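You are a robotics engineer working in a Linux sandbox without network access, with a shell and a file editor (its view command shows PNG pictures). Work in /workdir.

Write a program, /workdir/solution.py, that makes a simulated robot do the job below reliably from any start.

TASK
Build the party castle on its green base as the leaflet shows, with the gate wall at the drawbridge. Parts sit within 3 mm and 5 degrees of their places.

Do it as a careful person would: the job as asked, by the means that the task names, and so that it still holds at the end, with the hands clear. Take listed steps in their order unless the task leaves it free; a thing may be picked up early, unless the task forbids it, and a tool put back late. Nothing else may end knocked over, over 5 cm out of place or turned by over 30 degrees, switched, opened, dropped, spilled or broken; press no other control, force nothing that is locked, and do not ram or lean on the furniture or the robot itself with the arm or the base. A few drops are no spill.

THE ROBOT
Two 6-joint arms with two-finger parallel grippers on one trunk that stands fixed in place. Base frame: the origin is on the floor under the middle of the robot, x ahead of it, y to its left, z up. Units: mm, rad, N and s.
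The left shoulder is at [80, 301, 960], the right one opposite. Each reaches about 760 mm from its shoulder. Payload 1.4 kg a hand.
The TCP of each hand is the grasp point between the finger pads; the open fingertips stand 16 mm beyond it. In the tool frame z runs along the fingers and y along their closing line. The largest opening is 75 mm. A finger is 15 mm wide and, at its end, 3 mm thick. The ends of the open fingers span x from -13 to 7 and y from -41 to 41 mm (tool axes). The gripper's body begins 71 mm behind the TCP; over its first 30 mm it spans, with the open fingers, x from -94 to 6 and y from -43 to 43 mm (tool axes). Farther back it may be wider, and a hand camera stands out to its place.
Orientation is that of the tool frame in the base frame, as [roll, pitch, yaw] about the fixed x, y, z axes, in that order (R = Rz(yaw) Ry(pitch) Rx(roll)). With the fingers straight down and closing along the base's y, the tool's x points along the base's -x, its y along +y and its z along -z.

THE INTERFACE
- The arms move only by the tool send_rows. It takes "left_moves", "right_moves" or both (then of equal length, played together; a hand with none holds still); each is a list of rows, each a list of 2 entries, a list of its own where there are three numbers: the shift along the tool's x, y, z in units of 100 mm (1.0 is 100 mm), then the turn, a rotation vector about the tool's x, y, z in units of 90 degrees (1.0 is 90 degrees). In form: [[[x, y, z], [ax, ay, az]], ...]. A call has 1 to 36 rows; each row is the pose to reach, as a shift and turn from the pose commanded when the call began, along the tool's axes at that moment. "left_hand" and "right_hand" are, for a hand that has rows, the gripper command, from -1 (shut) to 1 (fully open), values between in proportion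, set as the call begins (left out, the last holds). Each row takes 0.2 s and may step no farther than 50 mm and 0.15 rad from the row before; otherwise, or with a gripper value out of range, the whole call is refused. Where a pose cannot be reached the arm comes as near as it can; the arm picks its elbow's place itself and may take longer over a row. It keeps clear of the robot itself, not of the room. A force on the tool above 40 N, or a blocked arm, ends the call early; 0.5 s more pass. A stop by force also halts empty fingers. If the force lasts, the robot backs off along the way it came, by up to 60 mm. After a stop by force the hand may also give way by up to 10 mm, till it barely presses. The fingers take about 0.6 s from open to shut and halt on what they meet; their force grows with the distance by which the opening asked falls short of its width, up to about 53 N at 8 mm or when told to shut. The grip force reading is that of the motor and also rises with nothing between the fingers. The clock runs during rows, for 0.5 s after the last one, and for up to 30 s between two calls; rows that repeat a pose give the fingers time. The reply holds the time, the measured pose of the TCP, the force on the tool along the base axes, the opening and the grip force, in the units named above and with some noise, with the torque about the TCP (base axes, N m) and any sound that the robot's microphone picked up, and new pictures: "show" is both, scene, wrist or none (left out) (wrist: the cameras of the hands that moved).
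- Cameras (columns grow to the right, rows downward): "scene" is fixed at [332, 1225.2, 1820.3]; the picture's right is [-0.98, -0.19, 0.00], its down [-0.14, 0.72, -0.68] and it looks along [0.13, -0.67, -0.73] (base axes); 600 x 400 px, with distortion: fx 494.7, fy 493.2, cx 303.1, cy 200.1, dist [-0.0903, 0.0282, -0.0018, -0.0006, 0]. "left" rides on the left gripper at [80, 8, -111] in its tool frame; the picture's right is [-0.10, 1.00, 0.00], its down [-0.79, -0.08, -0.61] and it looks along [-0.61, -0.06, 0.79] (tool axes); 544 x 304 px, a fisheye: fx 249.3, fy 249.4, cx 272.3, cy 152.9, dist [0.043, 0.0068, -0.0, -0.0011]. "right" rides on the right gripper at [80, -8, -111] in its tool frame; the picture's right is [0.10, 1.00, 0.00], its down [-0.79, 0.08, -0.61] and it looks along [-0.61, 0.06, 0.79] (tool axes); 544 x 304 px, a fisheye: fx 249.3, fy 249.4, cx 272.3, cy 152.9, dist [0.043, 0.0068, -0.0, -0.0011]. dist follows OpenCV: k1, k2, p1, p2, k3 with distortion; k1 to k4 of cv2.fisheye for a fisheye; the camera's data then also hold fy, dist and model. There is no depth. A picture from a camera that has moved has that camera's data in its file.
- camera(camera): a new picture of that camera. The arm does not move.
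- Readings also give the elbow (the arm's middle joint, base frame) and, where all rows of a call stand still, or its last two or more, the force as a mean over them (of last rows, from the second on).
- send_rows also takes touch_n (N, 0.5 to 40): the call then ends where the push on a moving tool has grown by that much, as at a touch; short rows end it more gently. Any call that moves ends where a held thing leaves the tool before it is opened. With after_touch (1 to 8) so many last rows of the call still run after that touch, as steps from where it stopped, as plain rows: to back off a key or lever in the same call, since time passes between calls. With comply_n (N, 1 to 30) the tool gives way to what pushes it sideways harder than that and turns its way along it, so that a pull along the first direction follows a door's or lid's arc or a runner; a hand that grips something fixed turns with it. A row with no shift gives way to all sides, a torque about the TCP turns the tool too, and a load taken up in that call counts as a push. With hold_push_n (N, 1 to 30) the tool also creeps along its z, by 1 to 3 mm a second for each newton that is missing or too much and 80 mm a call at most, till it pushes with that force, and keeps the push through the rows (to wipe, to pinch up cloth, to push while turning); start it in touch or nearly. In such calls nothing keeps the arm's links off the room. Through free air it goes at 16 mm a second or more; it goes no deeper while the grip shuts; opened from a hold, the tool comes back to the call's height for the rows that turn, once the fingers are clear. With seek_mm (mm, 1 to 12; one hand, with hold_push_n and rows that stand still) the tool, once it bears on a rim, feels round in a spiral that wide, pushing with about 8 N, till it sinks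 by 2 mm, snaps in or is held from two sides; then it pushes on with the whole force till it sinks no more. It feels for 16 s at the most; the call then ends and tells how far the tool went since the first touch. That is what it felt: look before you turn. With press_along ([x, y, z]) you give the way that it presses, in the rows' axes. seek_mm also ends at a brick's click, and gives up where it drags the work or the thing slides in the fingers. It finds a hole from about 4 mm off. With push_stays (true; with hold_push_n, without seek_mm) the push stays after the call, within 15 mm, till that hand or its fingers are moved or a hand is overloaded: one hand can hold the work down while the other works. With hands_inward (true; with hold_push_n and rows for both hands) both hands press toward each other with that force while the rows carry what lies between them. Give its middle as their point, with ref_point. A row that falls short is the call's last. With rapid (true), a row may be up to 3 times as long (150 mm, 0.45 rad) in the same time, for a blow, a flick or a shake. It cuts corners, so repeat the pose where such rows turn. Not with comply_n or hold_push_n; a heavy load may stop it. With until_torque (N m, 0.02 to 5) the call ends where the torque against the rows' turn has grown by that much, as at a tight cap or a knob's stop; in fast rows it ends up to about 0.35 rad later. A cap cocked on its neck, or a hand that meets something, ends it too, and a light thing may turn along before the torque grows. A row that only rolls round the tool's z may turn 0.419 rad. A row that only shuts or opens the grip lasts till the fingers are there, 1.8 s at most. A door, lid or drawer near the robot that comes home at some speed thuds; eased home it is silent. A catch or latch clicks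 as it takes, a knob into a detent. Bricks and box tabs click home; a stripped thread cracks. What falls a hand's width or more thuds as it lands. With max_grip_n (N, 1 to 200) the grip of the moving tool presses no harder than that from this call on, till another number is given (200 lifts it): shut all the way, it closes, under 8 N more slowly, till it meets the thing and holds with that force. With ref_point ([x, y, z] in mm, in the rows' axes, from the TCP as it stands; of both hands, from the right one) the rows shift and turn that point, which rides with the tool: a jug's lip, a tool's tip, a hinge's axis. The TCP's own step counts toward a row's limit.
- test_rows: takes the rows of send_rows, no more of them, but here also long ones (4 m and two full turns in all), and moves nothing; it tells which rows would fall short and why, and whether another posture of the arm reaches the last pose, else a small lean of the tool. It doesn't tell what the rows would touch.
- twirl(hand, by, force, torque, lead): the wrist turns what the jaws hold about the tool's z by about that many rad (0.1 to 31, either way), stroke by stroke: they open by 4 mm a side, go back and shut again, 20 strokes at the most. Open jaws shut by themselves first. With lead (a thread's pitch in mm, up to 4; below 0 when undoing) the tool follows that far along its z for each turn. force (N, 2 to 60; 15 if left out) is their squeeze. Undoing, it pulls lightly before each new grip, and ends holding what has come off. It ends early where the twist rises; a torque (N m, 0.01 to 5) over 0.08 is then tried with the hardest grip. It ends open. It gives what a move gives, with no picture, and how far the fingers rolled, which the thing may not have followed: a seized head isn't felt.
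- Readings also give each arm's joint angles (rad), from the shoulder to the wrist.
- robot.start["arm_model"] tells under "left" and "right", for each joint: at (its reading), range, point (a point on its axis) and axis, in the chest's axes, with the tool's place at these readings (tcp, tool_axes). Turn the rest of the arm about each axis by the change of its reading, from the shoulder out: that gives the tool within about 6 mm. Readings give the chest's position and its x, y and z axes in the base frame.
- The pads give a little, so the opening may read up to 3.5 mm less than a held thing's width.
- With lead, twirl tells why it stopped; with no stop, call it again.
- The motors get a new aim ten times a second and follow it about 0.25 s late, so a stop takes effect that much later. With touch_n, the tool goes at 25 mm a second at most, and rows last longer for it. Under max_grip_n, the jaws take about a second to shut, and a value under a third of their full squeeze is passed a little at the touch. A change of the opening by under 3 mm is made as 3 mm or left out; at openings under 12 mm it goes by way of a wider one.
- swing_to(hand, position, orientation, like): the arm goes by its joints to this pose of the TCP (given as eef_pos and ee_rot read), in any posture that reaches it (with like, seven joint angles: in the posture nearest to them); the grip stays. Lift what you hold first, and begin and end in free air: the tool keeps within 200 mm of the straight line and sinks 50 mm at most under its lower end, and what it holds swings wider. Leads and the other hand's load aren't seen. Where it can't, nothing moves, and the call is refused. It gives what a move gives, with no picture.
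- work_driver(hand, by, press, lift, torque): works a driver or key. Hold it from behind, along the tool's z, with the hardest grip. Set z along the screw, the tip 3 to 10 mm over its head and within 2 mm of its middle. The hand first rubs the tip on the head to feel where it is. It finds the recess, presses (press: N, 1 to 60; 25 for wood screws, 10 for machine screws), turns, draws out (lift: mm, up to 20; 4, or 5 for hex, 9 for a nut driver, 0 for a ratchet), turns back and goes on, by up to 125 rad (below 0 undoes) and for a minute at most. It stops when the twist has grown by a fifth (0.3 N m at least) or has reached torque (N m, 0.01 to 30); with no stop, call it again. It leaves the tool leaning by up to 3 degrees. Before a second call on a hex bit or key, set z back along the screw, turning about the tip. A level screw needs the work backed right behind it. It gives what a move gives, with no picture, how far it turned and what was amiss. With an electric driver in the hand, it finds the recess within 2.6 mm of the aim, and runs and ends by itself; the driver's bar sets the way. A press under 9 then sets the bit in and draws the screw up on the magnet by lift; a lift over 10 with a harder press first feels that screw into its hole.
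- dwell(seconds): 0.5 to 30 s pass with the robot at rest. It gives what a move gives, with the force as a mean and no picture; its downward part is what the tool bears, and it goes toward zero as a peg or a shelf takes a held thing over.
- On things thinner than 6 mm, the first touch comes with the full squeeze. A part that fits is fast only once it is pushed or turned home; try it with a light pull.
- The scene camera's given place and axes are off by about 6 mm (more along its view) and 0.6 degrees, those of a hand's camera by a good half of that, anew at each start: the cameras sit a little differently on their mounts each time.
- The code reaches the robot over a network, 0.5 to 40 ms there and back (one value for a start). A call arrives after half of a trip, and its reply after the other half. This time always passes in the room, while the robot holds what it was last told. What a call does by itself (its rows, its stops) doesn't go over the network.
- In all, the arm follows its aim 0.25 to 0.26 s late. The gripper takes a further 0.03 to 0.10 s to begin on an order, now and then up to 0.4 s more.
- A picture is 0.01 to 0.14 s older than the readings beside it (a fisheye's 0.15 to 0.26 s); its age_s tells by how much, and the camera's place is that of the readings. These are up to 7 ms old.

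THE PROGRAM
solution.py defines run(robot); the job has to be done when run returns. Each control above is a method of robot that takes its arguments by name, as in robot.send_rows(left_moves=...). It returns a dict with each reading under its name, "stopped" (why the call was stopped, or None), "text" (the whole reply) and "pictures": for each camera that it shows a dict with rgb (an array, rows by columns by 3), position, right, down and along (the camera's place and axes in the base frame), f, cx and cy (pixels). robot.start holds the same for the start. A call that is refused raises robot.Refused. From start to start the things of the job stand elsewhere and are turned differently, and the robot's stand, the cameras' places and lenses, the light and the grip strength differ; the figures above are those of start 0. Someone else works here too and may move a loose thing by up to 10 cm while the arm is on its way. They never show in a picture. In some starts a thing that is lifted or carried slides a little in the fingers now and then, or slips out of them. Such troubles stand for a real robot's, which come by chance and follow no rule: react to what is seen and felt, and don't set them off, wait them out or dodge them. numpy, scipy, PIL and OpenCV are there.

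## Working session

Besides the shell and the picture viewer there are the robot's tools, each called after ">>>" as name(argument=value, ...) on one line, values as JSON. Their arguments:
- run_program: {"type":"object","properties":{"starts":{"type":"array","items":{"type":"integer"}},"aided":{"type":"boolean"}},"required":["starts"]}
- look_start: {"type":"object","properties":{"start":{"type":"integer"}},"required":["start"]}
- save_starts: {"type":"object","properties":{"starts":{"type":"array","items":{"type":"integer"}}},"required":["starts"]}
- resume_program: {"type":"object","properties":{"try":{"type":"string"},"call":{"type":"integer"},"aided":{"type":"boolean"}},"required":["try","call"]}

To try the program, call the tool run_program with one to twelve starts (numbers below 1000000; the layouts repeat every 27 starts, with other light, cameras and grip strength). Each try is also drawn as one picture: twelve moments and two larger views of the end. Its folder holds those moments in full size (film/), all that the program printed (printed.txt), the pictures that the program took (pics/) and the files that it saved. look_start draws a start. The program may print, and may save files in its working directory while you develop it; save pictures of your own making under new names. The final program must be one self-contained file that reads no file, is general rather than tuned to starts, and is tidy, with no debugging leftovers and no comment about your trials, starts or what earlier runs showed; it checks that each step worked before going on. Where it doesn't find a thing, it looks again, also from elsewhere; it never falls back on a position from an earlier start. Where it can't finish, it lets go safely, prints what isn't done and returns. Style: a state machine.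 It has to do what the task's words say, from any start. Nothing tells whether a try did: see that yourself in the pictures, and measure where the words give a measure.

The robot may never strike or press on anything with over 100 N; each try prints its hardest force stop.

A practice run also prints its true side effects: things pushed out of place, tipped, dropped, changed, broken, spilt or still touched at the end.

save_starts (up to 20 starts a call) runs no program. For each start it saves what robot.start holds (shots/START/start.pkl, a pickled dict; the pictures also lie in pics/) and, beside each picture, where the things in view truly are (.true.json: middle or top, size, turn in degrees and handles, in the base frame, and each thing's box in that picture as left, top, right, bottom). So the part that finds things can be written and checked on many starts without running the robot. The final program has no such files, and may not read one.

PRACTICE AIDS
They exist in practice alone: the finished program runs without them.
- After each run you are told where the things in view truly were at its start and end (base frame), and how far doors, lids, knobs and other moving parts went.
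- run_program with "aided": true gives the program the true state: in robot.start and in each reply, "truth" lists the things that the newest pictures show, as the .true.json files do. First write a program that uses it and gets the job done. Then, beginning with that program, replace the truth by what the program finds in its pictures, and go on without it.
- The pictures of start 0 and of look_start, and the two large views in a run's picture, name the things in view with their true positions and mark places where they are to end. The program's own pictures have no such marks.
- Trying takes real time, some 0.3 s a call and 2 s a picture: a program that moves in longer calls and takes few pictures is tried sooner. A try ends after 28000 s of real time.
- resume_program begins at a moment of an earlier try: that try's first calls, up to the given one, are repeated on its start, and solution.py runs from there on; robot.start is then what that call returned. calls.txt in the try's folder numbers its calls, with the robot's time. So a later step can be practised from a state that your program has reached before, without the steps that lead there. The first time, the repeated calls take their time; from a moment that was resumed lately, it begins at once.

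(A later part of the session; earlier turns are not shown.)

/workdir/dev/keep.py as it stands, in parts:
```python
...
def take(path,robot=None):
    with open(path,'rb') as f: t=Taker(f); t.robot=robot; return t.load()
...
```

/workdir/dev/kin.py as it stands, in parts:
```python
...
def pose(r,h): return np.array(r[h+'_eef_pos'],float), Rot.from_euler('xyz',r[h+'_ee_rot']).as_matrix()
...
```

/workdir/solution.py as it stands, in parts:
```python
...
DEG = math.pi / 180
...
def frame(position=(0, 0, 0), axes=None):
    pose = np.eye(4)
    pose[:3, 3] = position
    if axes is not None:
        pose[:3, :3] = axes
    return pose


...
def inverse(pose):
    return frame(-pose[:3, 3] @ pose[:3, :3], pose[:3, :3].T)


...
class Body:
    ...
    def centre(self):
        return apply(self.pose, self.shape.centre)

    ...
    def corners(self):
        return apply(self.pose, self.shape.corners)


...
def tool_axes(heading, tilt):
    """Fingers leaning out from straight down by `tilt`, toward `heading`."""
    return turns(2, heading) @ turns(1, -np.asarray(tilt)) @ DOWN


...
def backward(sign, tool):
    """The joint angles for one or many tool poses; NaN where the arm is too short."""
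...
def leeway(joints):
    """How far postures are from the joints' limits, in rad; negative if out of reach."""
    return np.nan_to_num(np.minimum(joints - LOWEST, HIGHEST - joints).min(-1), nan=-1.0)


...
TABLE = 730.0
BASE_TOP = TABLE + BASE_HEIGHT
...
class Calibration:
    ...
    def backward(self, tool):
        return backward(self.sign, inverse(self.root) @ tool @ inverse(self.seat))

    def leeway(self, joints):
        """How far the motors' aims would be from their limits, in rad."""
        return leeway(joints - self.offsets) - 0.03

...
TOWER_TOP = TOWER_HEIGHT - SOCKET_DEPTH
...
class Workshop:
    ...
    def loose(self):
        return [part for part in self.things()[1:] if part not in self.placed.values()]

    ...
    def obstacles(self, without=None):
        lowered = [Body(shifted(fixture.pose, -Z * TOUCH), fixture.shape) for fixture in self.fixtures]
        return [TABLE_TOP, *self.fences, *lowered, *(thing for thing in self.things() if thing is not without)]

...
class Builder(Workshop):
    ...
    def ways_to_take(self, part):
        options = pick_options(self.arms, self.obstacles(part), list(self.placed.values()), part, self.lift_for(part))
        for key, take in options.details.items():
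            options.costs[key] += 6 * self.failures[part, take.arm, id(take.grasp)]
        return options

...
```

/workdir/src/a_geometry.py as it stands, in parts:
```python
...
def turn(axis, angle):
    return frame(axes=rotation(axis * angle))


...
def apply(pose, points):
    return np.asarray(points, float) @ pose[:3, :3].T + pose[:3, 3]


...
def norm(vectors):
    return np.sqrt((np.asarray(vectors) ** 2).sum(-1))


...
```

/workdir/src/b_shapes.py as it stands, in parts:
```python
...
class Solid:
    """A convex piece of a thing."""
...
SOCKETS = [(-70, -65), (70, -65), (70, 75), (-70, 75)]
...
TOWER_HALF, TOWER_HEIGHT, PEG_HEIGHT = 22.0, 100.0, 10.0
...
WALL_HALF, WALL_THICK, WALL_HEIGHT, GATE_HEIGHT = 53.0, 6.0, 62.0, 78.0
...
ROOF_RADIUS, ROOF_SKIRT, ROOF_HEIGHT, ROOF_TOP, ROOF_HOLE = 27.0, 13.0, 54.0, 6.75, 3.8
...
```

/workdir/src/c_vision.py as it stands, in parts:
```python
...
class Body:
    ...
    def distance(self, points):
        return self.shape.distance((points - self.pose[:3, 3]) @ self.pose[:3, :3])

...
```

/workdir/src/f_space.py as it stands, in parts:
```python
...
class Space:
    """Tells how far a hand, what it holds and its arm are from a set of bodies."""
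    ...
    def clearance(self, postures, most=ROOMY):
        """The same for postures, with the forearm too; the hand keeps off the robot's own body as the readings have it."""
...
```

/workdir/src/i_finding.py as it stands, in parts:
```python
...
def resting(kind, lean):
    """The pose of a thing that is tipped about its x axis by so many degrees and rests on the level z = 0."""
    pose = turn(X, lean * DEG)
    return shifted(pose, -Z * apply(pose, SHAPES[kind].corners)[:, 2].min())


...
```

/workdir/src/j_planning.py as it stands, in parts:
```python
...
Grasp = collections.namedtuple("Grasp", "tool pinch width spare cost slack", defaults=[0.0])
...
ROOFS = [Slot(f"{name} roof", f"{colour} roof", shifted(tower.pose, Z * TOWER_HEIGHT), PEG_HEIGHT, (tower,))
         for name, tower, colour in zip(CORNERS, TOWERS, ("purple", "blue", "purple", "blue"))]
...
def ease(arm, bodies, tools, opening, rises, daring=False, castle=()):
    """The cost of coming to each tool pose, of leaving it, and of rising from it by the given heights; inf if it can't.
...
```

```bash
cd /workdir; cp solution.py /tmp/clean_067.py; cmp solution.py old/solution_067.py && echo same; cat src/[a-z]_*.py dev/keep.py dev/m_run.py > /tmp/devsol.py; cat > dev/t120.py <<'E'
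exec(open('/tmp/devsol.py').read())
import sys
b=take(sys.argv[1])
f=[p for p in b.loose() if p.kind=='purple roof' and abs(p.centre[1]-150)<40][0]
print(f.pose.round(2), (inverse(b.base.pose)@f.pose).round(2), TABLE, BASE_TOP, TOWER_TOP, WALL_HEIGHT, GATE_HEIGHT, ROOF_RADIUS, ROOF_HEIGHT, TOWER_HALF, SOCKETS)
t=time.time(); o=b.ways_to_take(f); print(o.costs.min(1), time.time()-t)
axes = np.array([tool_axes(heading * DEG, tilt * DEG) for heading in range(0, 360, 10) for tilt in range(0, 65, 4)])
part=f
spans = part.corners @ axes[:, :, 1].T
ends, widths = part.corners[[spans.argmin(0), spans.argmax(0)], :], np.ptp(spans, axis=0)
tools = np.array([frame(pinch, own) @ frame(-Z * 12) for pinch, own in zip(ends.mean(0), axes)])
for op in (75,66):
  for arm in b.arms:
    sp=Space(arm,b.obstacles(part)+[part],op)
    j=arm.calibration.backward(tools); ok=arm.calibration.leeway(j)>-0.02
    c=np.full(len(tools),-99.); c[ok]=sp.clearance(j[ok],12.)
    i=np.argsort(-c)[:6]
    print(op,arm.side,ok.sum(),[(k//17*10,k%17*4,round(c[k],1),round(widths[k],1)) for k in i])
E
python3 dev/t120.py runs/078_start1016/ck_693.pkl; python3 dev/t120.py runs/078_start1016/ck_847.pkl; cat src/f_space.py; cat src/b_shapes.py | head -220
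```

```text
same
[[  0.17   0.41   0.9  457.  ]
 [  0.99  -0.04  -0.16 159.75]
 [ -0.03   0.91  -0.41 777.94]
 [  0.     0.     0.     1.  ]] [[ -0.99   0.03   0.14 -22.85]
 [  0.14   0.41   0.9  -47.08]
 [ -0.03   0.91  -0.41  29.96]
 [  0.     0.     0.     1.  ]] 730.0 748.0 92.0 62.0 78.0 27.0 54.0 22.0 [(-70, -65), (70, -65), (70, 75), (-70, 75)]
[inf inf] 0.10350918769836426
75 left 358 [(np.int64(320), np.int64(0), np.float64(-3.5), np.float64(54.5)), (np.int64(350), np.int64(0), np.float64(-4.0), np.float64(54.0)), (np.int64(340), np.int64(4), np.float64(-4.1), np.float64(55.3)), (np.int64(330), np.int64(16), np.float64(-4.3), np.float64(55.4)), (np.int64(330), np.int64(20), np.float64(-4.4), np.float64(55.4)), (np.int64(330), np.int64(4), np.float64(-4.5), np.float64(55.4))]
75 right 87 [(np.int64(80), np.int64(36), np.float64(-8.1), np.float64(63.1)), (np.int64(90), np.int64(44), np.float64(-8.9), np.float64(63.3)), (np.int64(80), np.int64(40), np.float64(-9.3), np.float64(63.1)), (np.int64(90), np.int64(40), np.float64(-9.4), np.float64(63.3)), (np.int64(60), np.int64(64), np.float64(-10.1), np.float64(63.7)), (np.int64(80), np.int64(44), np.float64(-10.1), np.float64(63.1))]
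66 left 358 [(np.int64(320), np.int64(0), np.float64(-2.0), np.float64(54.5)), (np.int64(350), np.int64(0), np.float64(-3.6), np.float64(54.0)), (np.int64(340), np.int64(0), np.float64(-3.7), np.float64(55.3)), (np.int64(340), np.int64(4), np.float64(-4.1), np.float64(55.3)), (np.int64(330), np.int64(8), np.float64(-4.4), np.float64(55.4)), (np.int64(320), np.int64(12), np.float64(-4.4), np.float64(54.5))]
66 right 87 [(np.int64(80), np.int64(36), np.float64(-8.1), np.float64(63.1)), (np.int64(90), np.int64(44), np.float64(-8.9), np.float64(63.3)), (np.int64(80), np.int64(40), np.float64(-9.3), np.float64(63.1)), (np.int64(90), np.int64(40), np.float64(-9.4), np.float64(63.3)), (np.int64(50), np.int64(44), np.float64(-10.0), np.float64(63.4)), (np.int64(60), np.int64(64), np.float64(-10.1), np.float64(63.7))]


# ---------------------------------------------------------------- free space

ROOMY = 22.0  # the clearance that free moves keep, in mm
CRUISE = 865.0  # long moves stay above this height if they can, clear of things that have been moved unseen
LIMB_RADII = (40, 46, 42, 42)
TOUCH = 3.0  # fingertips may come so much nearer to the table and the boards than to other things
TABLE_TOP = Body(frame((0, 0, TABLE - TOUCH)), Shape([box((-500, 1500), (-1500, 1500), (-100, 0))]))
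TRUNK = [Body(np.eye(4), Shape([box((-200, 172), (-436, 436), (700, 864)), box((-200, 40), (-170, 170), (700, 1250))]))] + [
    Body(frame(hub(sign)), Shape([turned([(52, -120), (52, 45)], 12)])) for sign in SIDES.values()]


def clustered(balls, size=32):
    """Splits balls (x, y, z, radius) into equally long groups of near neighbours."""
    if len(balls) <= size:
        return [balls[np.arange(size) % len(balls)]]
    order = np.argsort(balls[:, np.ptp(balls[:, :3], axis=0).argmax()], kind="stable")
    half = size * math.ceil(len(balls) / size / 2)
    return clustered(balls[order[:half]], size) + clustered(balls[order[half:]], size)


def skin_balls(solids, spacing, radius):
    points = np.vstack([solid.skin(spacing)[0] for solid in solids])
    return np.column_stack([points, np.full(len(points), radius)])


@functools.lru_cache(maxsize=None)
def hand_balls(sign, opening):
    """The hand as groups of balls: fine at the fingertips, coarser and with more to spare farther back."""
    solids = hand_shape(opening).solids
    pieces = [(solids[i:i + 1], spacing, radius) for finger in (0, 4)
              for i, spacing, radius in ((finger, 4.5, 0), (finger + 1, 7, 1.5), (finger + 2, 10, 3), (finger + 3, 13, 4))]
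    pieces += [(solids[8:], 15, 6), (wrist_shape(sign).solids[:1], 24, 9), (wrist_shape(sign).solids[1:], 14, 5)]
    return np.array([group for piece in pieces for group in clustered(skin_balls(*piece))])


@functools.lru_cache(maxsize=None)
def part_balls(shape):
    return np.array(clustered(skin_balls([Solid(shape.corners)], 9, 0)))


class Space:
    """Tells how far a hand, what it holds and its arm are from a set of bodies."""

    def __init__(self, arm, bodies, opening, load=None):
        """`load` is the held part as a body in the tool frame."""
        self.arm, self.bodies = arm, bodies
        self.balls = hand_balls(arm.sign, 3 * math.ceil(min(opening, FULL_OPENING) / 3))
        if load:
            held = part_balls(load.shape).copy()
            held[..., :3] = apply(load.pose, held[..., :3])
            self.balls = np.vstack([self.balls, held])
        self.centres = (self.balls[..., :3].min(1) + self.balls[..., :3].max(1)) / 2
        self.radii = (norm(self.balls[..., :3] - self.centres[:, None]) + self.balls[..., 3]).max(1)

    def hand_clearance(self, tools, bodies, most):
        """The least distance of the hand from some bodies for each of some tool poses, up to `most`."""
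        least = np.full(len(tools), most, float)
        centres = self.centres @ tools[:, :3, :3].transpose(0, 2, 1) + tools[:, None, :3, 3]
        low, high = centres.min(1) - self.radii.max() - most, centres.max(1) + self.radii.max() + most
        for body in bodies:
            corners = body.corners
            near = np.flatnonzero((low < corners.max(0)).all(1) & (high > corners.min(0)).all(1) & (least > -10))
            if not len(near):
                continue
            rough = body.distance(centres[near].reshape(-1, 3)).reshape(len(near), -1) - self.radii
            poses, groups = np.nonzero(rough < least[near, None])
            if len(poses):
                poses, balls = near[poses], self.balls[groups]
                points = balls[..., :3] @ tools[poses, :3, :3].transpose(0, 2, 1) + tools[poses, None, :3, 3]
                np.minimum.at(least, poses, (body.distance(points.reshape(-1, 3)).reshape(len(poses), -1) - balls[..., 3]).min(1))
        return least

    def clearance(self, postures, most=ROOMY):
        """The same for postures, with the forearm too; the hand keeps off the robot's own body as the readings have it."""
        postures = np.asarray(postures)
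        calibration = self.arm.calibration
        tools, places = links(self.arm.sign, postures - calibration.offsets)
        least = np.minimum(self.hand_clearance(calibration.forward(postures), self.bodies, most), self.hand_clearance(tools, TRUNK, most))
        shoulder, elbow, pitch, roll, motor = np.moveaxis(places, 1, 0)
        beads = np.stack([elbow + (pitch - elbow) * share for share in np.linspace(0, 1, 8)] + [(pitch + roll) / 2, motor], 1)
        low, high = beads.min((0, 1)) - LIMB_RADII[1] - most, beads.max((0, 1)) + LIMB_RADII[1] + most
        for body in self.bodies:
            corners = body.corners
            if (low < corners.max(0)).all() and (high > corners.min(0)).all():
                distances = body.distance(beads.reshape(-1, 3)).reshape(len(beads), -1)
                least = np.minimum(least, distances.min(1) - LIMB_RADII[1])
        centres = self.centres @ tools[:, :3, :3].transpose(0, 2, 1) + (tools[:, :3, 3] - shoulder)[:, None]
        upper = (elbow - shoulder)[:, None]
        shares = np.clip((centres * upper).sum(2) / UPPER_ARM ** 2, 0, 1)
        return np.minimum(least, (norm(centres - shares[..., None] * upper) - self.radii).min(1) - LIMB_RADII[0] - 5)


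def travel(sign, postures):
    """How far the hand has gone at each posture of a path, in mm, with turns counted by the hand's far end."""
    tools = forward(sign, postures)
    cosines = ((tools[1:, :3, :3] * tools[:-1, :3, :3]).sum((1, 2)) - 1) / 2
    steps = np.maximum(norm(np.diff(tools[:, :3, 3], axis=0)), 330 * np.arccos(np.clip(cosines, -1, 1)))
    return np.concatenate([[0], np.cumsum(steps + 1e-9)])


def filled(sign, postures, spacing):
    """A path through the postures in even steps of the joints."""
    path = [postures[0]]
    for start, end in itertools.pairwise(postures):
        count = math.ceil(travel(sign, np.linspace(start, end, 5))[-1] / spacing)
        path += list(np.linspace(start, end, count + 1)[1:])


def stride(postures, start):
    """A rough measure of the way from `start` to each posture, in mm."""
    return norm((postures - start) * [450, 450, 350, 280, 250, 250])


def route(space, start, goal, chance):
    """A path between two postures and its clearances, or None; it may begin and end close to things.
    Ways with room for a part that has slid in the fingers are tried first."""
    sign, calibration = space.arm.sign, space.arm.calibration
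    first, last = space.clearance([start, goal], 2 * ROOMY)
    limits = (np.min([start, goal, LOWEST + calibration.offsets + 0.03], 0), np.max([start, goal, HIGHEST + calibration.offsets - 0.03], 0))

    def raised(posture, height):
        return posture - np.array([0, 1.0, 0.25, -0.6, 0, 0]) * height / 450

    def drawn_in(posture):
        return np.concatenate([posture[:1], space.arm.parked[1:4], posture[4:]])

    ends = calibration.forward(np.array([start, goal]))
    lowest = (space.centres @ ends[:, 2, :3].T + ends[:, 2, 3] - space.radii[:, None]).min(0)
    wanted = np.maximum(CRUISE - lowest, 0) * (norm(ends[0, :2, 3] - ends[1, :2, 3]) > 120)
    heights = sorted(itertools.product((0, 45, 100, 170), repeat=2), key=lambda pair: abs(pair - 1.15 * wanted).sum())
    detours = [[raised(start, up), raised(goal, down)] for up, down in heights]
    tries = [(vias, 2 * ROOMY, 0.3) for vias in detours]
    detours += [[raised(start, up), drawn_in(start), drawn_in(goal), raised(goal, up)] for up in (60, 150)]
    detours += [[via + chance.normal(0, 0.05 + k % 250 / 600, 6) for via in detours[chance.integers(1, len(detours))]]
                for k in range(750)]
    tries += [(vias, np.interp(k, (250, 750), (ROOMY, ROOMY / 2)), 0.12) for k, vias in enumerate(detours)]
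    for vias, room, slope in tries:
        path = filled(sign, [start, *np.clip(vias, *limits), goal], 14)
        gone = travel(sign, path)
        needed = np.minimum(room, np.minimum(first + slope * gone, last + slope * (gone[-1] - gone))) - 1.5
        if (space.clearance(path[2::5], room) >= needed[2::5]).all() if len(path) > 2 else True:
            clearances = space.clearance(path, 2 * ROOMY)
            if (clearances >= needed).all():
                return path, clearances
    return None


def lookouts(arm, target, nearest, farthest, chance, count=4000):
    """Random postures that have a point in clear view above the fingers, and the camera's place in each."""
    mount = arm.calibration.mount
    bearing = math.atan2(*(target - hub(arm.sign))[1::-1])
    axes = tool_axes(bearing + chance.uniform(-2, 2, count), chance.uniform(-45, 65, count) * DEG)
    axes = axes @ turns(0, chance.uniform(-0.5, 0.5, count))
    spots = unit(np.column_stack([chance.uniform(-0.55, 0.55, count), chance.uniform(-0.45, -0.1, count), np.ones(count)]))
    eyes = target - (axes @ mount[:3, :3] @ spots[..., None])[..., 0] * chance.uniform(nearest, farthest, (count, 1))
    tools = np.tile(np.eye(4), (count, 1, 1))
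    tools[:, :3, :3], tools[:, :3, 3] = axes, eyes - axes @ mount[:3, 3]
    postures = arm.calibration.backward(tools)
    kept = (arm.calibration.leeway(postures) > 0.08) & (eyes[:, 2] > target[2])
    return postures[kept], eyes[kept]


# ---------------------------------------------------------------- shapes

# Colours as log(red / green) and log(blue / green), how far they may be washed out or deepened
# (as shares of that), how far they may stray sideways, and the range of their brightness.
PAINTS = {
    "green": (-0.66, -0.74, 0.45, 2.5, 0.30, 10, 300),
    "brown": (0.52, -0.42, 0.65, 2.0, 0.20, 10, 300),
    "purple": (0.42, 0.76, 0.45, 2.0, 0.22, 10, 300),
    "blue": (-0.60, 0.52, 0.50, 2.5, 0.25, 10, 300),
    "lilac": (0.42, 0.76, 0.2, 2.0, 0.22, 10, 300),  # purple and blue as they may look at a roof's glossy rim
    "azure": (-0.60, 0.52, 0.0, 2.5, 0.25, 10, 300),
    "pink": (0.55, 0.28, 0.50, 2.0, 0.17, 30, 300),
    "yellow": (0.15, -1.05, 0.62, 2.0, 0.20, 45, 300),
    "gold": (0.15, -1.05, 0.33, 2.0, 0.24, 40, 300),  # yellow as it may look at a glancing angle
    "wood": (0.17, -0.40, 0.62, 1.6, 0.11, 45, 300),
    "cream": (0.05, -0.15, 0.15, 1.75, 0.10, 55, 300),
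    "ivory": (0.05, -0.15, 0.0, 2.6, 0.13, 45, 300),  # cream as it may look near the wooden table
    "violet": (0.42, 0.76, 0.08, 2.0, 0.26, 10, 300),  # purple as a small patch of it may look
    "grey": (-0.03, 0.07, -0.4, 3.5, 0.10, 48, 300),
    "stone": (-0.10, 0.0, -0.7, 2.2, 0.16, 38, 300),  # grey as it may look in shade and in the light of its neighbours
    "black": (0.01, -0.01, -12.0, 12.0, 0.15, -10, 95),
    "board": (0.19, -0.07, 0.3, 2.0, 0.10, 15, 130),
}
PAINT_NAMES = list(PAINTS)
PAINT_TABLE = np.array(list(PAINTS.values()), np.float32)
OUTLINE, DARKER = -1, -2  # what lies beyond an edge, where that is not a paint


class Solid:
    """A convex piece of a thing."""

    def __init__(self, corners, paint=None, bevel=0.0):
        self.corners = np.asarray(corners, float)
        self.paint, self.bevel = paint, bevel
        self.hull = ConvexHull(self.corners)
        self.planes = np.unique(self.hull.equations.round(5), axis=0)

    def edges(self):
        """Yields the ends of each edge and the normals of its two faces."""
        hull = self.hull
        for i, neighbours in enumerate(hull.neighbors):
            for k, j in enumerate(neighbours):
                first, second = hull.equations[i, :3], hull.equations[j, :3]
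                if j > i and first @ second < 0.9999:
                    yield *self.corners[np.delete(hull.simplices[i], k)], first, second

    def skin(self, spacing):
        """Points all over the surface, with their normals."""
        points, normals = [], []
        for simplex, plane in zip(self.hull.simplices, self.hull.equations):
            a, b, c = self.corners[simplex]
            n = math.ceil(max(norm(a - b), norm(b - c), norm(c - a)) / spacing * 1.5)
            shares = np.array([(i, j, n - i - j) for i in range(n + 1) for j in range(n + 1 - i)]) / n
            points.append(shares @ [a, b, c])
            normals.append(np.tile(plane[:3], (len(shares), 1)))
        points, normals = np.vstack(points), np.vstack(normals)
        kept = np.unique(np.round(points / spacing), axis=0, return_index=True)[1]
        return points[kept], normals[kept]


def box(xs, ys, zs, paint=None, bevel=0.0):
    return Solid(list(itertools.product(xs, ys, zs)), paint, bevel)


def circle(radius, z, count):
    return [(radius * math.cos(a), radius * math.sin(a), z) for a in np.arange(count) * 2 * math.pi / count]


def turned(profile, count, paint=None):
    return Solid([corner for radius, z in profile for corner in circle(radius, z, count)], paint)


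class Mark:
    """Lines on a face, running anticlockwise round a patch of paint, or with that paint on their left."""

    def __init__(self, corners, normal, inside, beyond, closed=True):
        corners = np.asarray(corners, float)
        self.lines = list(zip(corners, np.roll(corners, -1, 0)))[:None if closed else -1]
        self.normal, self.inside, self.beyond = np.asarray(normal, float), inside, beyond


class Shape:
    """A rigid thing: solids that hide and obstruct, and the edges by which it is found in pictures."""

    def __init__(self, solids, marks=(), spacing=2.5, hull=None, motley=False):
        """The outline is that of the painted solids, or that of `hull` if one is given; `motley` ones show against each other."""
        self.solids, self.motley = solids, motley
        self.corners = np.vstack([solid.corners for solid in solids])
        self.centre = (self.corners.min(0) + self.corners.max(0)) / 2
        self.radius = norm(self.corners - self.centre).max()
        self.planes = np.vstack([solid.planes for solid in solids]).astype(np.float32)
        self.starts = np.cumsum([0] + [len(solid.planes) for solid in solids[:-1]])
        rows = []
        for solid in [hull] if hull else solids:
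            if solid.paint:
                rows += [self.edge_rows(a, b, first, second, solid.bevel, solid.paint, OUTLINE, spacing)
                         for a, b, first, second in solid.edges()]
        for mark in marks:
            rows += [self.edge_rows(a, b, mark.normal, mark.normal, 0, mark.inside, mark.beyond, spacing)
                     for a, b in mark.lines]
        self.edges = np.vstack(rows) if rows else np.zeros((0, 15))

    @staticmethod
    def edge_rows(start, end, first, second, bevel, inside, beyond, spacing):
        points = along(start, end, spacing, 1.0)
        paints = [PAINT_NAMES.index(paint) if paint in PAINTS else paint for paint in (inside, beyond)]
        common = np.concatenate([unit(end - start), first, second, [bevel], paints])
        return np.hstack([points, np.tile(common, (len(points), 1))])

    def distance(self, points):
        """How far points lie outside (a little short near corners); negative inside."""
        heights = self.planes[:, :3] @ np.asarray(points, np.float32).T + self.planes[:, 3:]
        return np.maximum.reduceat(heights, self.starts).min(0)

    def hides(self, eye, points, grow=0.0):
        """Whether the shape, grown by so much, lies between the eye and each point."""
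        rays = points - eye
        share = np.clip((rays @ (self.centre - eye)) / (rays * rays).sum(1), 0, 1)
        near = norm(eye + share[:, None] * rays - self.centre) < self.radius + 2 * abs(grow)
        hidden = np.zeros(len(points), bool)
        if near.any():
            height = (self.planes[:, :3] @ eye + self.planes[:, 3] - grow).astype(np.float32)[:, None]
            slope = self.planes[:, :3] @ rays[near].astype(np.float32).T
            crossing = -height / np.where(abs(slope) < 1e-6, 1e-6, slope)
            enter = np.maximum.reduceat(np.where(slope <= -1e-6, crossing, 0), self.starts)
            leave = np.minimum.reduceat(np.where(slope <= -1e-6, 1, crossing), self.starts)
            hidden[near] = (np.maximum(enter, 0) < np.minimum(leave, 1)).any(0)
        return hidden

    def visible_edges(self, eye):
        """Edge points that the eye sees: places, directions, outward directions and the paints on both sides.
        A flat face that is seen almost edge on mirrors the room, and its far edges are left out."""
        rays = unit(self.edges[:, :3] - eye)
        first, second = (self.edges[:, 6:9] * rays).sum(1), (self.edges[:, 9:12] * rays).sum(1)
        outline = self.edges[:, 14] == OUTLINE
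        glancing = (np.minimum(first, second) > -0.08) & ((self.edges[:, 6:9] * self.edges[:, 9:12]).sum(1) < 0.5)
        kept = np.where(outline, (first * second < 0) & ~glancing, first < -0.2) & (abs((self.edges[:, 3:6] * rays).sum(1)) < 0.96)
        rows, rays, outline = self.edges[kept], rays[kept], outline[kept]
        normals = rows[:, 6:9] + rows[:, 9:12]
        outward = unit(cross(rays, rows[:, 3:6]))
        outward[outline] *= np.sign((outward * normals).sum(1))[outline, None]
        points = rows[:, :3] + rows[:, 12:13] * (outward - normals)
        beside = rows[:, :3] + 1.0 * outward + (0 if self.motley else 400) * rays
        kept = ~self.hides(eye, np.where(outline[:, None], beside, points - 1.5 * rays))
        return points[kept], rows[kept, 3:6], outward[kept], rows[kept, 13:15].astype(int)


def rectangle(xs, ys, z=0.0):
    return [(xs[0], ys[0], z), (xs[1], ys[0], z), (xs[1], ys[1], z), (xs[0], ys[1], z)]


# The castle as the leaflet shows it, in the frame of the base's top; the drawbridge points along -y.
SOCKETS = [(-70, -65), (70, -65), (70, 75), (-70, 75)]
SOCKET_HALF, SOCKET_DEPTH, BASE_HEIGHT = 22.7, 8.0, 18.0
TOWER_HALF, TOWER_HEIGHT, PEG_HEIGHT = 22.0, 100.0, 10.0
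GROOVE_HALF, GROOVE_DEPTH = 4.0, 6.0
WINDOW_MIDDLE, WINDOW_HALF, WINDOW_HEIGHTS = 13.0, 3.0, (66.0, 84.0)
WALL_HALF, WALL_THICK, WALL_HEIGHT, GATE_HEIGHT = 53.0, 6.0, 62.0, 78.0
MERLON, MERLON_HEIGHT = 106 / 7, 8.0
ROOF_RADIUS, ROOF_SKIRT, ROOF_HEIGHT, ROOF_TOP, ROOF_HOLE = 27.0, 13.0, 54.0, 6.75, 3.8
POLE_RADIUS, FLAG_HEIGHT, PENNANT_LENGTH, PENNANT_HEIGHT = 2.5, 62.0, 34.5, 22.0

# The boards that the walls and the flags come on, in frames on the table under their middles.
BOARD_HEIGHT, BOARD_ROW = 9.0, (-93, -31, 31, 93)
RACK_PLACES = [standing(x, 55, BOARD_HEIGHT, -math.pi / 2) for x in BOARD_ROW]
STAND_PLACES = [standing(x, -80, 7, -math.pi / 2) for x in BOARD_ROW]

# The leaflet leans back from its lower edge, which lies along y; it is known by two of its green pictures.
PAGE = turn(Y, 30 * DEG) @ turn(Z, -math.pi / 2) @ turn(X, math.pi / 2)
PAGE_PATCHES = [rectangle((106.5, 195), (15, 109)), [(-197, 188, 0), (-143, 162, 0), (-106, 193, 0), (-158, 213, 0)]]


def base_shape():
    marks = [Mark(rectangle((x - SOCKET_HALF, x + SOCKET_HALF), (y - SOCKET_HALF, y + SOCKET_HALF))[::-1],
                  Z, "green", DARKER) for x, y in SOCKETS]
    marks.append(Mark(np.roll(rectangle((-18, 18), (-108.5, -69)), -1, 0), Z, "brown", "green", closed=False))
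    xs, ys, heights = (-105, 105), (-110, 110), (-BASE_HEIGHT, 0)
    (left, front), (right, back) = SOCKETS[0], SOCKETS[2]

    def strips(low, first, second, high):
        return [(low, first - SOCKET_HALF), (first + SOCKET_HALF, second - SOCKET_HALF), (second + SOCKET_HALF, high)]

    solids = [box(xs, ys, (-BASE_HEIGHT, -SOCKET_DEPTH))]
    solids += [box(strip, ys, heights) for strip in strips(xs[0], left, right, xs[1])]
    solids += [box(xs, strip, heights) for strip in strips(ys[0], front, back, ys[1])]
    return Shape(solids, marks, spacing=3.5, hull=box(xs, ys, heights, "green", 0.5))


def tower_shape():
    core, heights = TOWER_HALF - GROOVE_DEPTH, (0, TOWER_HEIGHT)
    top = TOWER_HEIGHT + PEG_HEIGHT
    solids = [box((-core, core), (-core, core), heights),
              turned([(6, TOWER_HEIGHT), (6, top - 1.5), (4.5, top)], 16)]
    marks = []
    for x, y in itertools.product((-1, 1), repeat=2):
        solids.append(box((x * GROOVE_HALF, x * TOWER_HALF), (y * GROOVE_HALF, y * TOWER_HALF), heights, "ivory", 0.5))
    for quarter in range(4):
        face = turn(Z, quarter * math.pi / 2) @ frame((0, -TOWER_HALF, 0)) @ turn(X, math.pi / 2)
        for side in (-1, 1):
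            window = rectangle((side * WINDOW_MIDDLE - WINDOW_HALF, side * WINDOW_MIDDLE + WINDOW_HALF), WINDOW_HEIGHTS)
            marks.append(Mark(apply(face, window), face[:3, 2], "violet", "ivory"))
            rim = [(side * GROOVE_HALF, TOWER_HEIGHT - 2, 0), (side * GROOVE_HALF, 2, 0)][::side]
            marks.append(Mark(apply(face, rim), face[:3, 2], "ivory", DARKER, closed=False))
    return Shape(solids, marks)


def wall_shape(height, paint):
    faces, top = (-WALL_THICK / 2, WALL_THICK / 2), height - MERLON_HEIGHT
    solids = [box((-WALL_HALF, WALL_HALF), faces, (0, top), paint, 0.4)]
    for left in np.linspace(-WALL_HALF, WALL_HALF - MERLON, 4):
        solids.append(box((left, left + MERLON), faces, (top - 2, height), paint, 0.4))
    return Shape(solids)


def roof_shape(paint):
    cone = turned([(ROOF_RADIUS, 0), (ROOF_RADIUS, ROOF_SKIRT), (ROOF_TOP, ROOF_HEIGHT)], 40, paint)
    return Shape([cone], [Mark(circle(ROOF_HOLE, ROOF_HEIGHT, 12)[::-1], Z, paint, DARKER)])
Traceback (most recent call last):
  File "/workdir/dev/t120.py", line 4, in <module>
    f=[p for p in b.loose() if p.kind=='purple roof' and abs(p.centre[1]-150)<40][0]
      ~~~~~~~~~~~~~~~~~~~~~~~~~~~~~~~~~~~~~~~~~~~~~~~~~~~~~~~~~~~~~~~~~~~~~~~~~~~^^^
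IndexError: list index out of range
```

```bash
cd /workdir; sed -n 220,330p src/b_shapes.py; cat dev/keep.py; grep -n "def tool_axes" -A10 src/*.py; grep -n "def resting" -A10 src/*.py
```

```text
def flag_shape():
    outline = [(2, FLAG_HEIGHT - PENNANT_HEIGHT), (PENNANT_LENGTH, FLAG_HEIGHT - PENNANT_HEIGHT / 2), (2, FLAG_HEIGHT)]
    pennant = Solid([(x, y, z) for x, z in outline for y in (-1.5, 1.5)], "gold")
    return Shape([turned([(POLE_RADIUS, 0), (POLE_RADIUS, FLAG_HEIGHT)], 16, "wood"), pennant], spacing=1.5, motley=True)


def board_shape(fittings):
    return Shape([box((-139, 139), (-134, 134), (0, BOARD_HEIGHT), "board"), *fittings], spacing=5.0)


def leaflet_shape():
    corners = apply(PAGE, rectangle((-210, 210), (0, 297)))
    return Shape([Solid(np.vstack([corners, corners * [1, 1, 0]]))],
                 [Mark(apply(PAGE, patch), PAGE[:3, 2], "green", "cream") for patch in PAGE_PATCHES], spacing=3.0)


SHAPES = {
    "rack": board_shape([box((x - 13, x + 13), (y - 8, y + 8), (0, 21)) for x in BOARD_ROW for y in (20, 90)]),
    "stand": board_shape([box((-115, 115), (-92, -68), (BOARD_HEIGHT, 27), "wood")]), "leaflet": leaflet_shape(),
    "base": base_shape(), "tower": tower_shape(), "flag": flag_shape(),
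    "wall": wall_shape(WALL_HEIGHT, "stone"), "gate": wall_shape(GATE_HEIGHT, "pink"),
    "blue roof": roof_shape("azure"), "purple roof": roof_shape("lilac"),
}


# dev only
import pickle, time, os, glob, io, sys, traceback
np.set_printoptions(precision=2, suppress=True, linewidth=220)
G_=globals()
def fmt(d): return np.round(d*[1,1,1,1/DEG,1/DEG,1/DEG],1)
class Recorder:
    def __init__(s, robot, first=0):
        s.robot=robot; s.Refused=robot.Refused; s.start=robot.start; s.calls=first; s.pics=collections.Counter(); s.clock=0; s.log=[]
    truth=scene=None; watch=staticmethod(lambda t:0)
    def __getattr__(s,name):
        def call(**kw):
            s.calls+=1
            if s.scene and name=='send_rows': kw['show']='scene'
            r=getattr(s.robot,name)(**kw)
            if s.scene and name=='send_rows': s.scene(r,kw); r['pictures']={}
            s.clock=r.get('clock',s.clock); s.last=r
            if r.get('truth') is not None and name=='camera': s.truth=r['truth']; s.watch(r['truth'])
            for h,p in r.get('pictures',{}).items(): s.pics[h]+=1; p['number']=s.calls
            return r
        return call
class Keeper(pickle.Pickler):
    def persistent_id(s,o):
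        if isinstance(o,type) and G_.get(o.__name__) is o and o.__module__==Recorder.__module__: return ('class',o.__name__)
        if isinstance(o,Recorder): return ('robot',)
        if isinstance(o,Slot): return ('slot',o.name)
        if o is s.refused: return ('refused',)
        if isinstance(o,Shape):
            for k,v in SHAPES.items():
                if v is o: return ('shape',k)
            if hasattr(o,'made'): return ('made',)+o.made
        if isinstance(o,np.ndarray) and o.shape==(304,544,3):
            return ('image',str(o.dtype),cv2.imencode('.jpg',np.clip(o,0,255).astype(np.uint8),[1,97,cv2.IMWRITE_JPEG_SAMPLING_FACTOR,cv2.IMWRITE_JPEG_SAMPLING_FACTOR_444])[1].tobytes())
class Taker(pickle.Unpickler):
    robot=None
    def persistent_load(s,p):
        if p[0]=='class': return G_[p[1]]
        if p[0]=='robot': return s.robot
        if p[0]=='slot': return [x for st in STEPS for x in st if x.name==p[1]][0]
        if p[0]=='refused': return getattr(s.robot,'Refused',KeyError)
        if p[0]=='shape': return SHAPES[p[1]]
        if p[0]=='made': return G_[p[1]](*p[2])
        if p[0]=='image': return cv2.imdecode(np.frombuffer(p[2],np.uint8),1).astype(p[1])
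def _mark(name):
    f=G_[name]
    def g(*a): o=f(*a); o.made=(name,a); return o
    G_[name]=g
for _n in('hand_shape','wrist_shape','limb_shape'): _mark(_n)
def keep(o,path):
    with open(path,'wb') as f: k=Keeper(f); k.refused=getattr(o,'setbacks',[k,getattr(o,'refused',k)])[1]; k.dump(o)
def take(path,robot=None):
    with open(path,'rb') as f: t=Taker(f); t.robot=robot; return t.load()
def overlay(v,sightings=(),sc=2,lim=1.0,box=None):
    im=cv2.resize(np.clip(v.image,0,255).astype(np.uint8),None,fx=sc,fy=sc,interpolation=cv2.INTER_CUBIC); P=[]
    for s in sightings:
        if s.view is not v or not len(s.points): continue
        uv=(v.project(apply(s.body.pose,s.points))+.5)*sc-.5; m=np.full(len(uv),np.nan); m[s.found]=s.misses()[0]; P.append(uv)
        for u,e in zip(uv,m):
            c=(255,0,0) if np.isnan(e) else (255,255,0) if abs(e)>lim else (0,255,255)
            x,y=int(round(u[0])),int(round(u[1])); im[max(y,0):max(y+1+(sc>2),0),max(x,0):max(x+1+(sc>2),0)]=c
    if box and P:
        c=(P[0].min(0)+P[0].max(0))/2; im=cv2.getRectSubPix(im,(box,box),(int(c[0]),int(c[1])))
    return im[::-1,::-1].copy()
def sheet(ims,cols,out='/workdir/viz/a.png',labels=None):
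    H=max(i.shape[0] for i in ims);W=max(i.shape[1] for i in ims)
    ims=[cv2.copyMakeBorder(i,0,H-i.shape[0],0,W-i.shape[1],0) for i in ims]
    for k,i in enumerate(ims): cv2.putText(i,str(labels[k] if labels else k),(3,14),0,.5,(255,255,0),1)
    while len(ims)%cols: ims.append(np.zeros_like(ims[0]))
    cv2.imwrite(out,np.vstack([np.hstack(ims[i:i+cols]) for i in range(0,len(ims),cols)])[:,:,::-1])
src/d_arm.py:26:def tool_axes(heading, tilt):
src/d_arm.py-27-    """Fingers leaning out from straight down by `tilt`, toward `heading`."""
src/d_arm.py-28-    return turns(2, heading) @ turns(1, -np.asarray(tilt)) @ DOWN
src/d_arm.py-29-
src/d_arm.py-30-
src/d_arm.py-31-def hub(sign):
src/d_arm.py-32-    return np.array([60.0, 300.0 * sign, 960.0])
src/d_arm.py-33-
src/d_arm.py-34-
src/d_arm.py-35-def links(sign, joints):
src/d_arm.py-36-    """The tool's pose and the places of shoulder, elbow, wrist pitch, wrist roll and its motor, for one or many postures."""
src/i_finding.py:121:def resting(kind, lean):
src/i_finding.py-122-    """The pose of a thing that is tipped about its x axis by so many degrees and rests on the level z = 0."""
src/i_finding.py-123-    pose = turn(X, lean * DEG)
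src/i_finding.py-124-    return shifted(pose, -Z * apply(pose, SHAPES[kind].corners)[:, 2].min())
src/i_finding.py-125-
src/i_finding.py-126-
src/i_finding.py-127-def blob_guesses(kind, views, maps):
src/i_finding.py-128-    """Poses that put the middle of a thing's paint on the middle of a patch, for each way that it may rest."""
src/i_finding.py-129-    rests = np.reshape([standing(0, 0, TABLE + height, yaw * DEG) @ resting(kind, lean)
src/i_finding.py-130-                        for lean, heights, yaws in LOOKS[kind].rests for height in heights for yaw in yaws], (-1, 4, 4))
src/i_finding.py-131-    middles = placed_at(rests, LOOKS[kind].corners).mean(1)
```

```bash
cd /workdir; cat > dev/t121.py <<'E'
exec(open('/tmp/devsol.py').read())
import sys
def rough_grasps(part):
    skin = apply(part.pose, Solid(part.shape.corners).skin(2.5)[0])
    for heading, tilt in itertools.product(range(0, 360, 10), range(0, 65, 8)):
        axes = tool_axes(heading * DEG, tilt * DEG)
        points = skin @ axes
        widest = points[[points[:, 1].argmin(), points[:, 1].argmax()]]
        for aside in (0, -8, 8, -16, 16):
            x, _, z = (points - widest.mean(0) + (aside, 0, 12)).T
            between = points[(z < 16) & (x < 6) & (x > -6 - 0.88 * (16 - z))]
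            if len(between):
                ends = between[[between[:, 1].argmin(), between[:, 1].argmax()]]
                width = ends[1, 1] - ends[0, 1]
                tcp = (widest.mean(0) - (aside, 0, 12)) * [1, 0, 1] + ends.mean(0) * Y
                tool = inverse(part.pose) @ frame(axes @ tcp, axes)
                yield Grasp(tool, apply(inverse(part.pose), axes @ ends.mean(0)), width, 12,
                            norm(ends[1] - ends[0]) - 2 * width + np.ptp(widest[:, 1]) + abs(aside) / 4, 14.0)
def best(b,part,lift):
    t=time.time()
    gs=[g for g in rough_grasps(part) if g.width<63]
    tools=part.pose@np.array([g.tool for g in gs]); ops=np.array([min(75,6*math.ceil((g.width+10)/6)) for g in gs])
    costs=np.full((2,len(gs)),np.inf)
    for s,arm in enumerate(b.arms):
        for op in np.unique(ops):
            i=np.flatnonzero(ops==op)
            costs[s,i]=ease(arm,b.obstacles(part)+[part],tools[i],op,[lift/2,lift])+[gs[k].cost for k in i]
    s,k=np.unravel_index(costs.argmin(),costs.shape)
    return np.isfinite(costs).sum(), round(costs.min(),1), round(gs[k].cost,1), round(gs[k].width,1), round(time.time()-t,1)
b=take('runs/078_start1016/ck_693.pkl')
f=[p for p in b.loose() if p.kind=='purple roof' and abs(p.centre[1]-150)<40][0]
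print(best(b,f,106))
rng=np.random.default_rng(0)
others=[p for p in b.loose() if 'roof' in p.kind and p is not f]
p0=f.pose
for n in range(4):
    if n:
        others[n-1].pose=b.base.pose@ROOFS[n-1].pose
    for k in range(8):
        while True:
            r=turn(Z,rng.uniform(0,6.3))@resting('purple roof',116 if k>1 else 0)
            f.pose=b.base.pose@frame((*rng.uniform(-50,50,2),0))@r
            if min(x.distance(f.corners).min() for x in b.placed.values())>0 and abs(apply(inverse(b.base.pose),f.corners)[:,:2]).max()<72: break
        b.lift_for=lambda p:106
        print(n,k,apply(inverse(b.base.pose),f.centre).round(),b.ways_to_take(f).costs.min().round(1),best(b,f,106))
E
python3 dev/t121.py
```

```text
(np.int64(8), np.float64(26.6), np.float64(8.7), np.float64(50.7), 1.0)
0 0 [23.  4. 27.] inf (np.int64(0), np.float64(inf), np.float64(0.3), np.float64(53.9), 0.6)
0 1 [36.  4. 27.] inf (np.int64(0), np.float64(inf), np.float64(0.7), np.float64(54.0), 0.6)
0 2 [34. -2. 18.] inf (np.int64(6), np.float64(37.7), np.float64(12.4), np.float64(45.1), 0.9)
0 3 [16. -9. 18.] inf (np.int64(16), np.float64(21.9), np.float64(2.6), np.float64(54.3), 0.6)
0 4 [-34. -28.  18.] inf (np.int64(3), np.float64(64.7), np.float64(42.2), np.float64(16.8), 0.6)
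0 5 [-21. -15.  18.] inf (np.int64(4), np.float64(36.8), np.float64(14.2), np.float64(53.2), 0.6)
0 6 [26. -2. 18.] inf (np.int64(4), np.float64(18.8), np.float64(15.1), np.float64(52.6), 0.5)
0 7 [-30.   9.  18.] inf (np.int64(6), np.float64(32.0), np.float64(9.1), np.float64(50.2), 0.6)
1 0 [-27.  12.  27.] inf (np.int64(0), np.float64(inf), np.float64(0.8), np.float64(53.9), 0.5)
1 1 [33. 29. 27.] inf (np.int64(0), np.float64(inf), np.float64(0.7), np.float64(54.0), 0.5)
1 2 [-14.   8.  18.] inf (np.int64(14), np.float64(16.9), np.float64(2.9), np.float64(54.6), 0.5)
1 3 [-17. -21.  18.] inf (np.int64(0), np.float64(inf), np.float64(6.8), np.float64(53.1), 0.5)
1 4 [28. 24. 18.] inf (np.int64(2), np.float64(65.8), np.float64(42.2), np.float64(16.8), 0.6)
1 5 [-11.   3.  18.] inf (np.int64(16), np.float64(5.3), np.float64(2.3), np.float64(55.2), 0.5)
1 6 [ 29. -12.  18.] inf (np.int64(4), np.float64(33.5), np.float64(2.5), np.float64(54.1), 0.6)
1 7 [-23.  41.  18.] inf (np.int64(2), np.float64(68.5), np.float64(43.5), np.float64(15.7), 0.4)
2 0 [-24. -26.  27.] inf (np.int64(0), np.float64(inf), np.float64(1.0), np.float64(53.9), 0.6)
2 1 [ 9.  5. 27.] inf (np.int64(0), np.float64(inf), np.float64(0.5), np.float64(53.9), 0.6)
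2 2 [-16. -30.  18.] inf (np.int64(0), np.float64(inf), np.float64(6.8), np.float64(61.1), 0.6)
2 3 [-19. -18.  18.] inf (np.int64(4), np.float64(24.6), np.float64(0.0), np.float64(55.5), 0.6)
2 4 [ 21. -15.  18.] inf (np.int64(0), np.float64(inf), np.float64(7.2), np.float64(51.3), 0.6)
2 5 [-30.  22.  18.] inf (np.int64(4), np.float64(36.8), np.float64(16.2), np.float64(40.8), 0.6)
2 6 [-45.  14.  18.] inf (np.int64(0), np.float64(inf), np.float64(0.2), np.float64(55.3), 0.6)
2 7 [ -3. -30.  18.] inf (np.int64(1), np.float64(69.0), np.float64(42.6), np.float64(16.7), 0.6)
3 0 [-23.  36.  27.] inf (np.int64(0), np.float64(inf), np.float64(0.7), np.float64(54.0), 0.6)
3 1 [  1. -16.  27.] inf (np.int64(0), np.float64(inf), np.float64(1.0), np.float64(54.0), 0.6)
3 2 [15. -1. 18.] inf (np.int64(0), np.float64(inf), np.float64(3.5), np.float64(58.4), 0.6)
3 3 [  0. -22.  18.] inf (np.int64(3), np.float64(35.2), np.float64(7.5), np.float64(50.4), 0.6)
3 4 [-42.  24.  18.] inf (np.int64(2), np.float64(43.9), np.float64(15.2), np.float64(41.9), 0.6)
3 5 [11.  3. 18.] inf (np.int64(4), np.float64(34.5), np.float64(13.8), np.float64(49.0), 0.6)
3 6 [-20.  24.  18.] inf (np.int64(1), np.float64(30.8), np.float64(16.2), np.float64(51.4), 0.5)
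3 7 [-32.  15.  18.] inf (np.int64(4), np.float64(25.6), np.float64(13.3), np.float64(49.8), 0.6)
```

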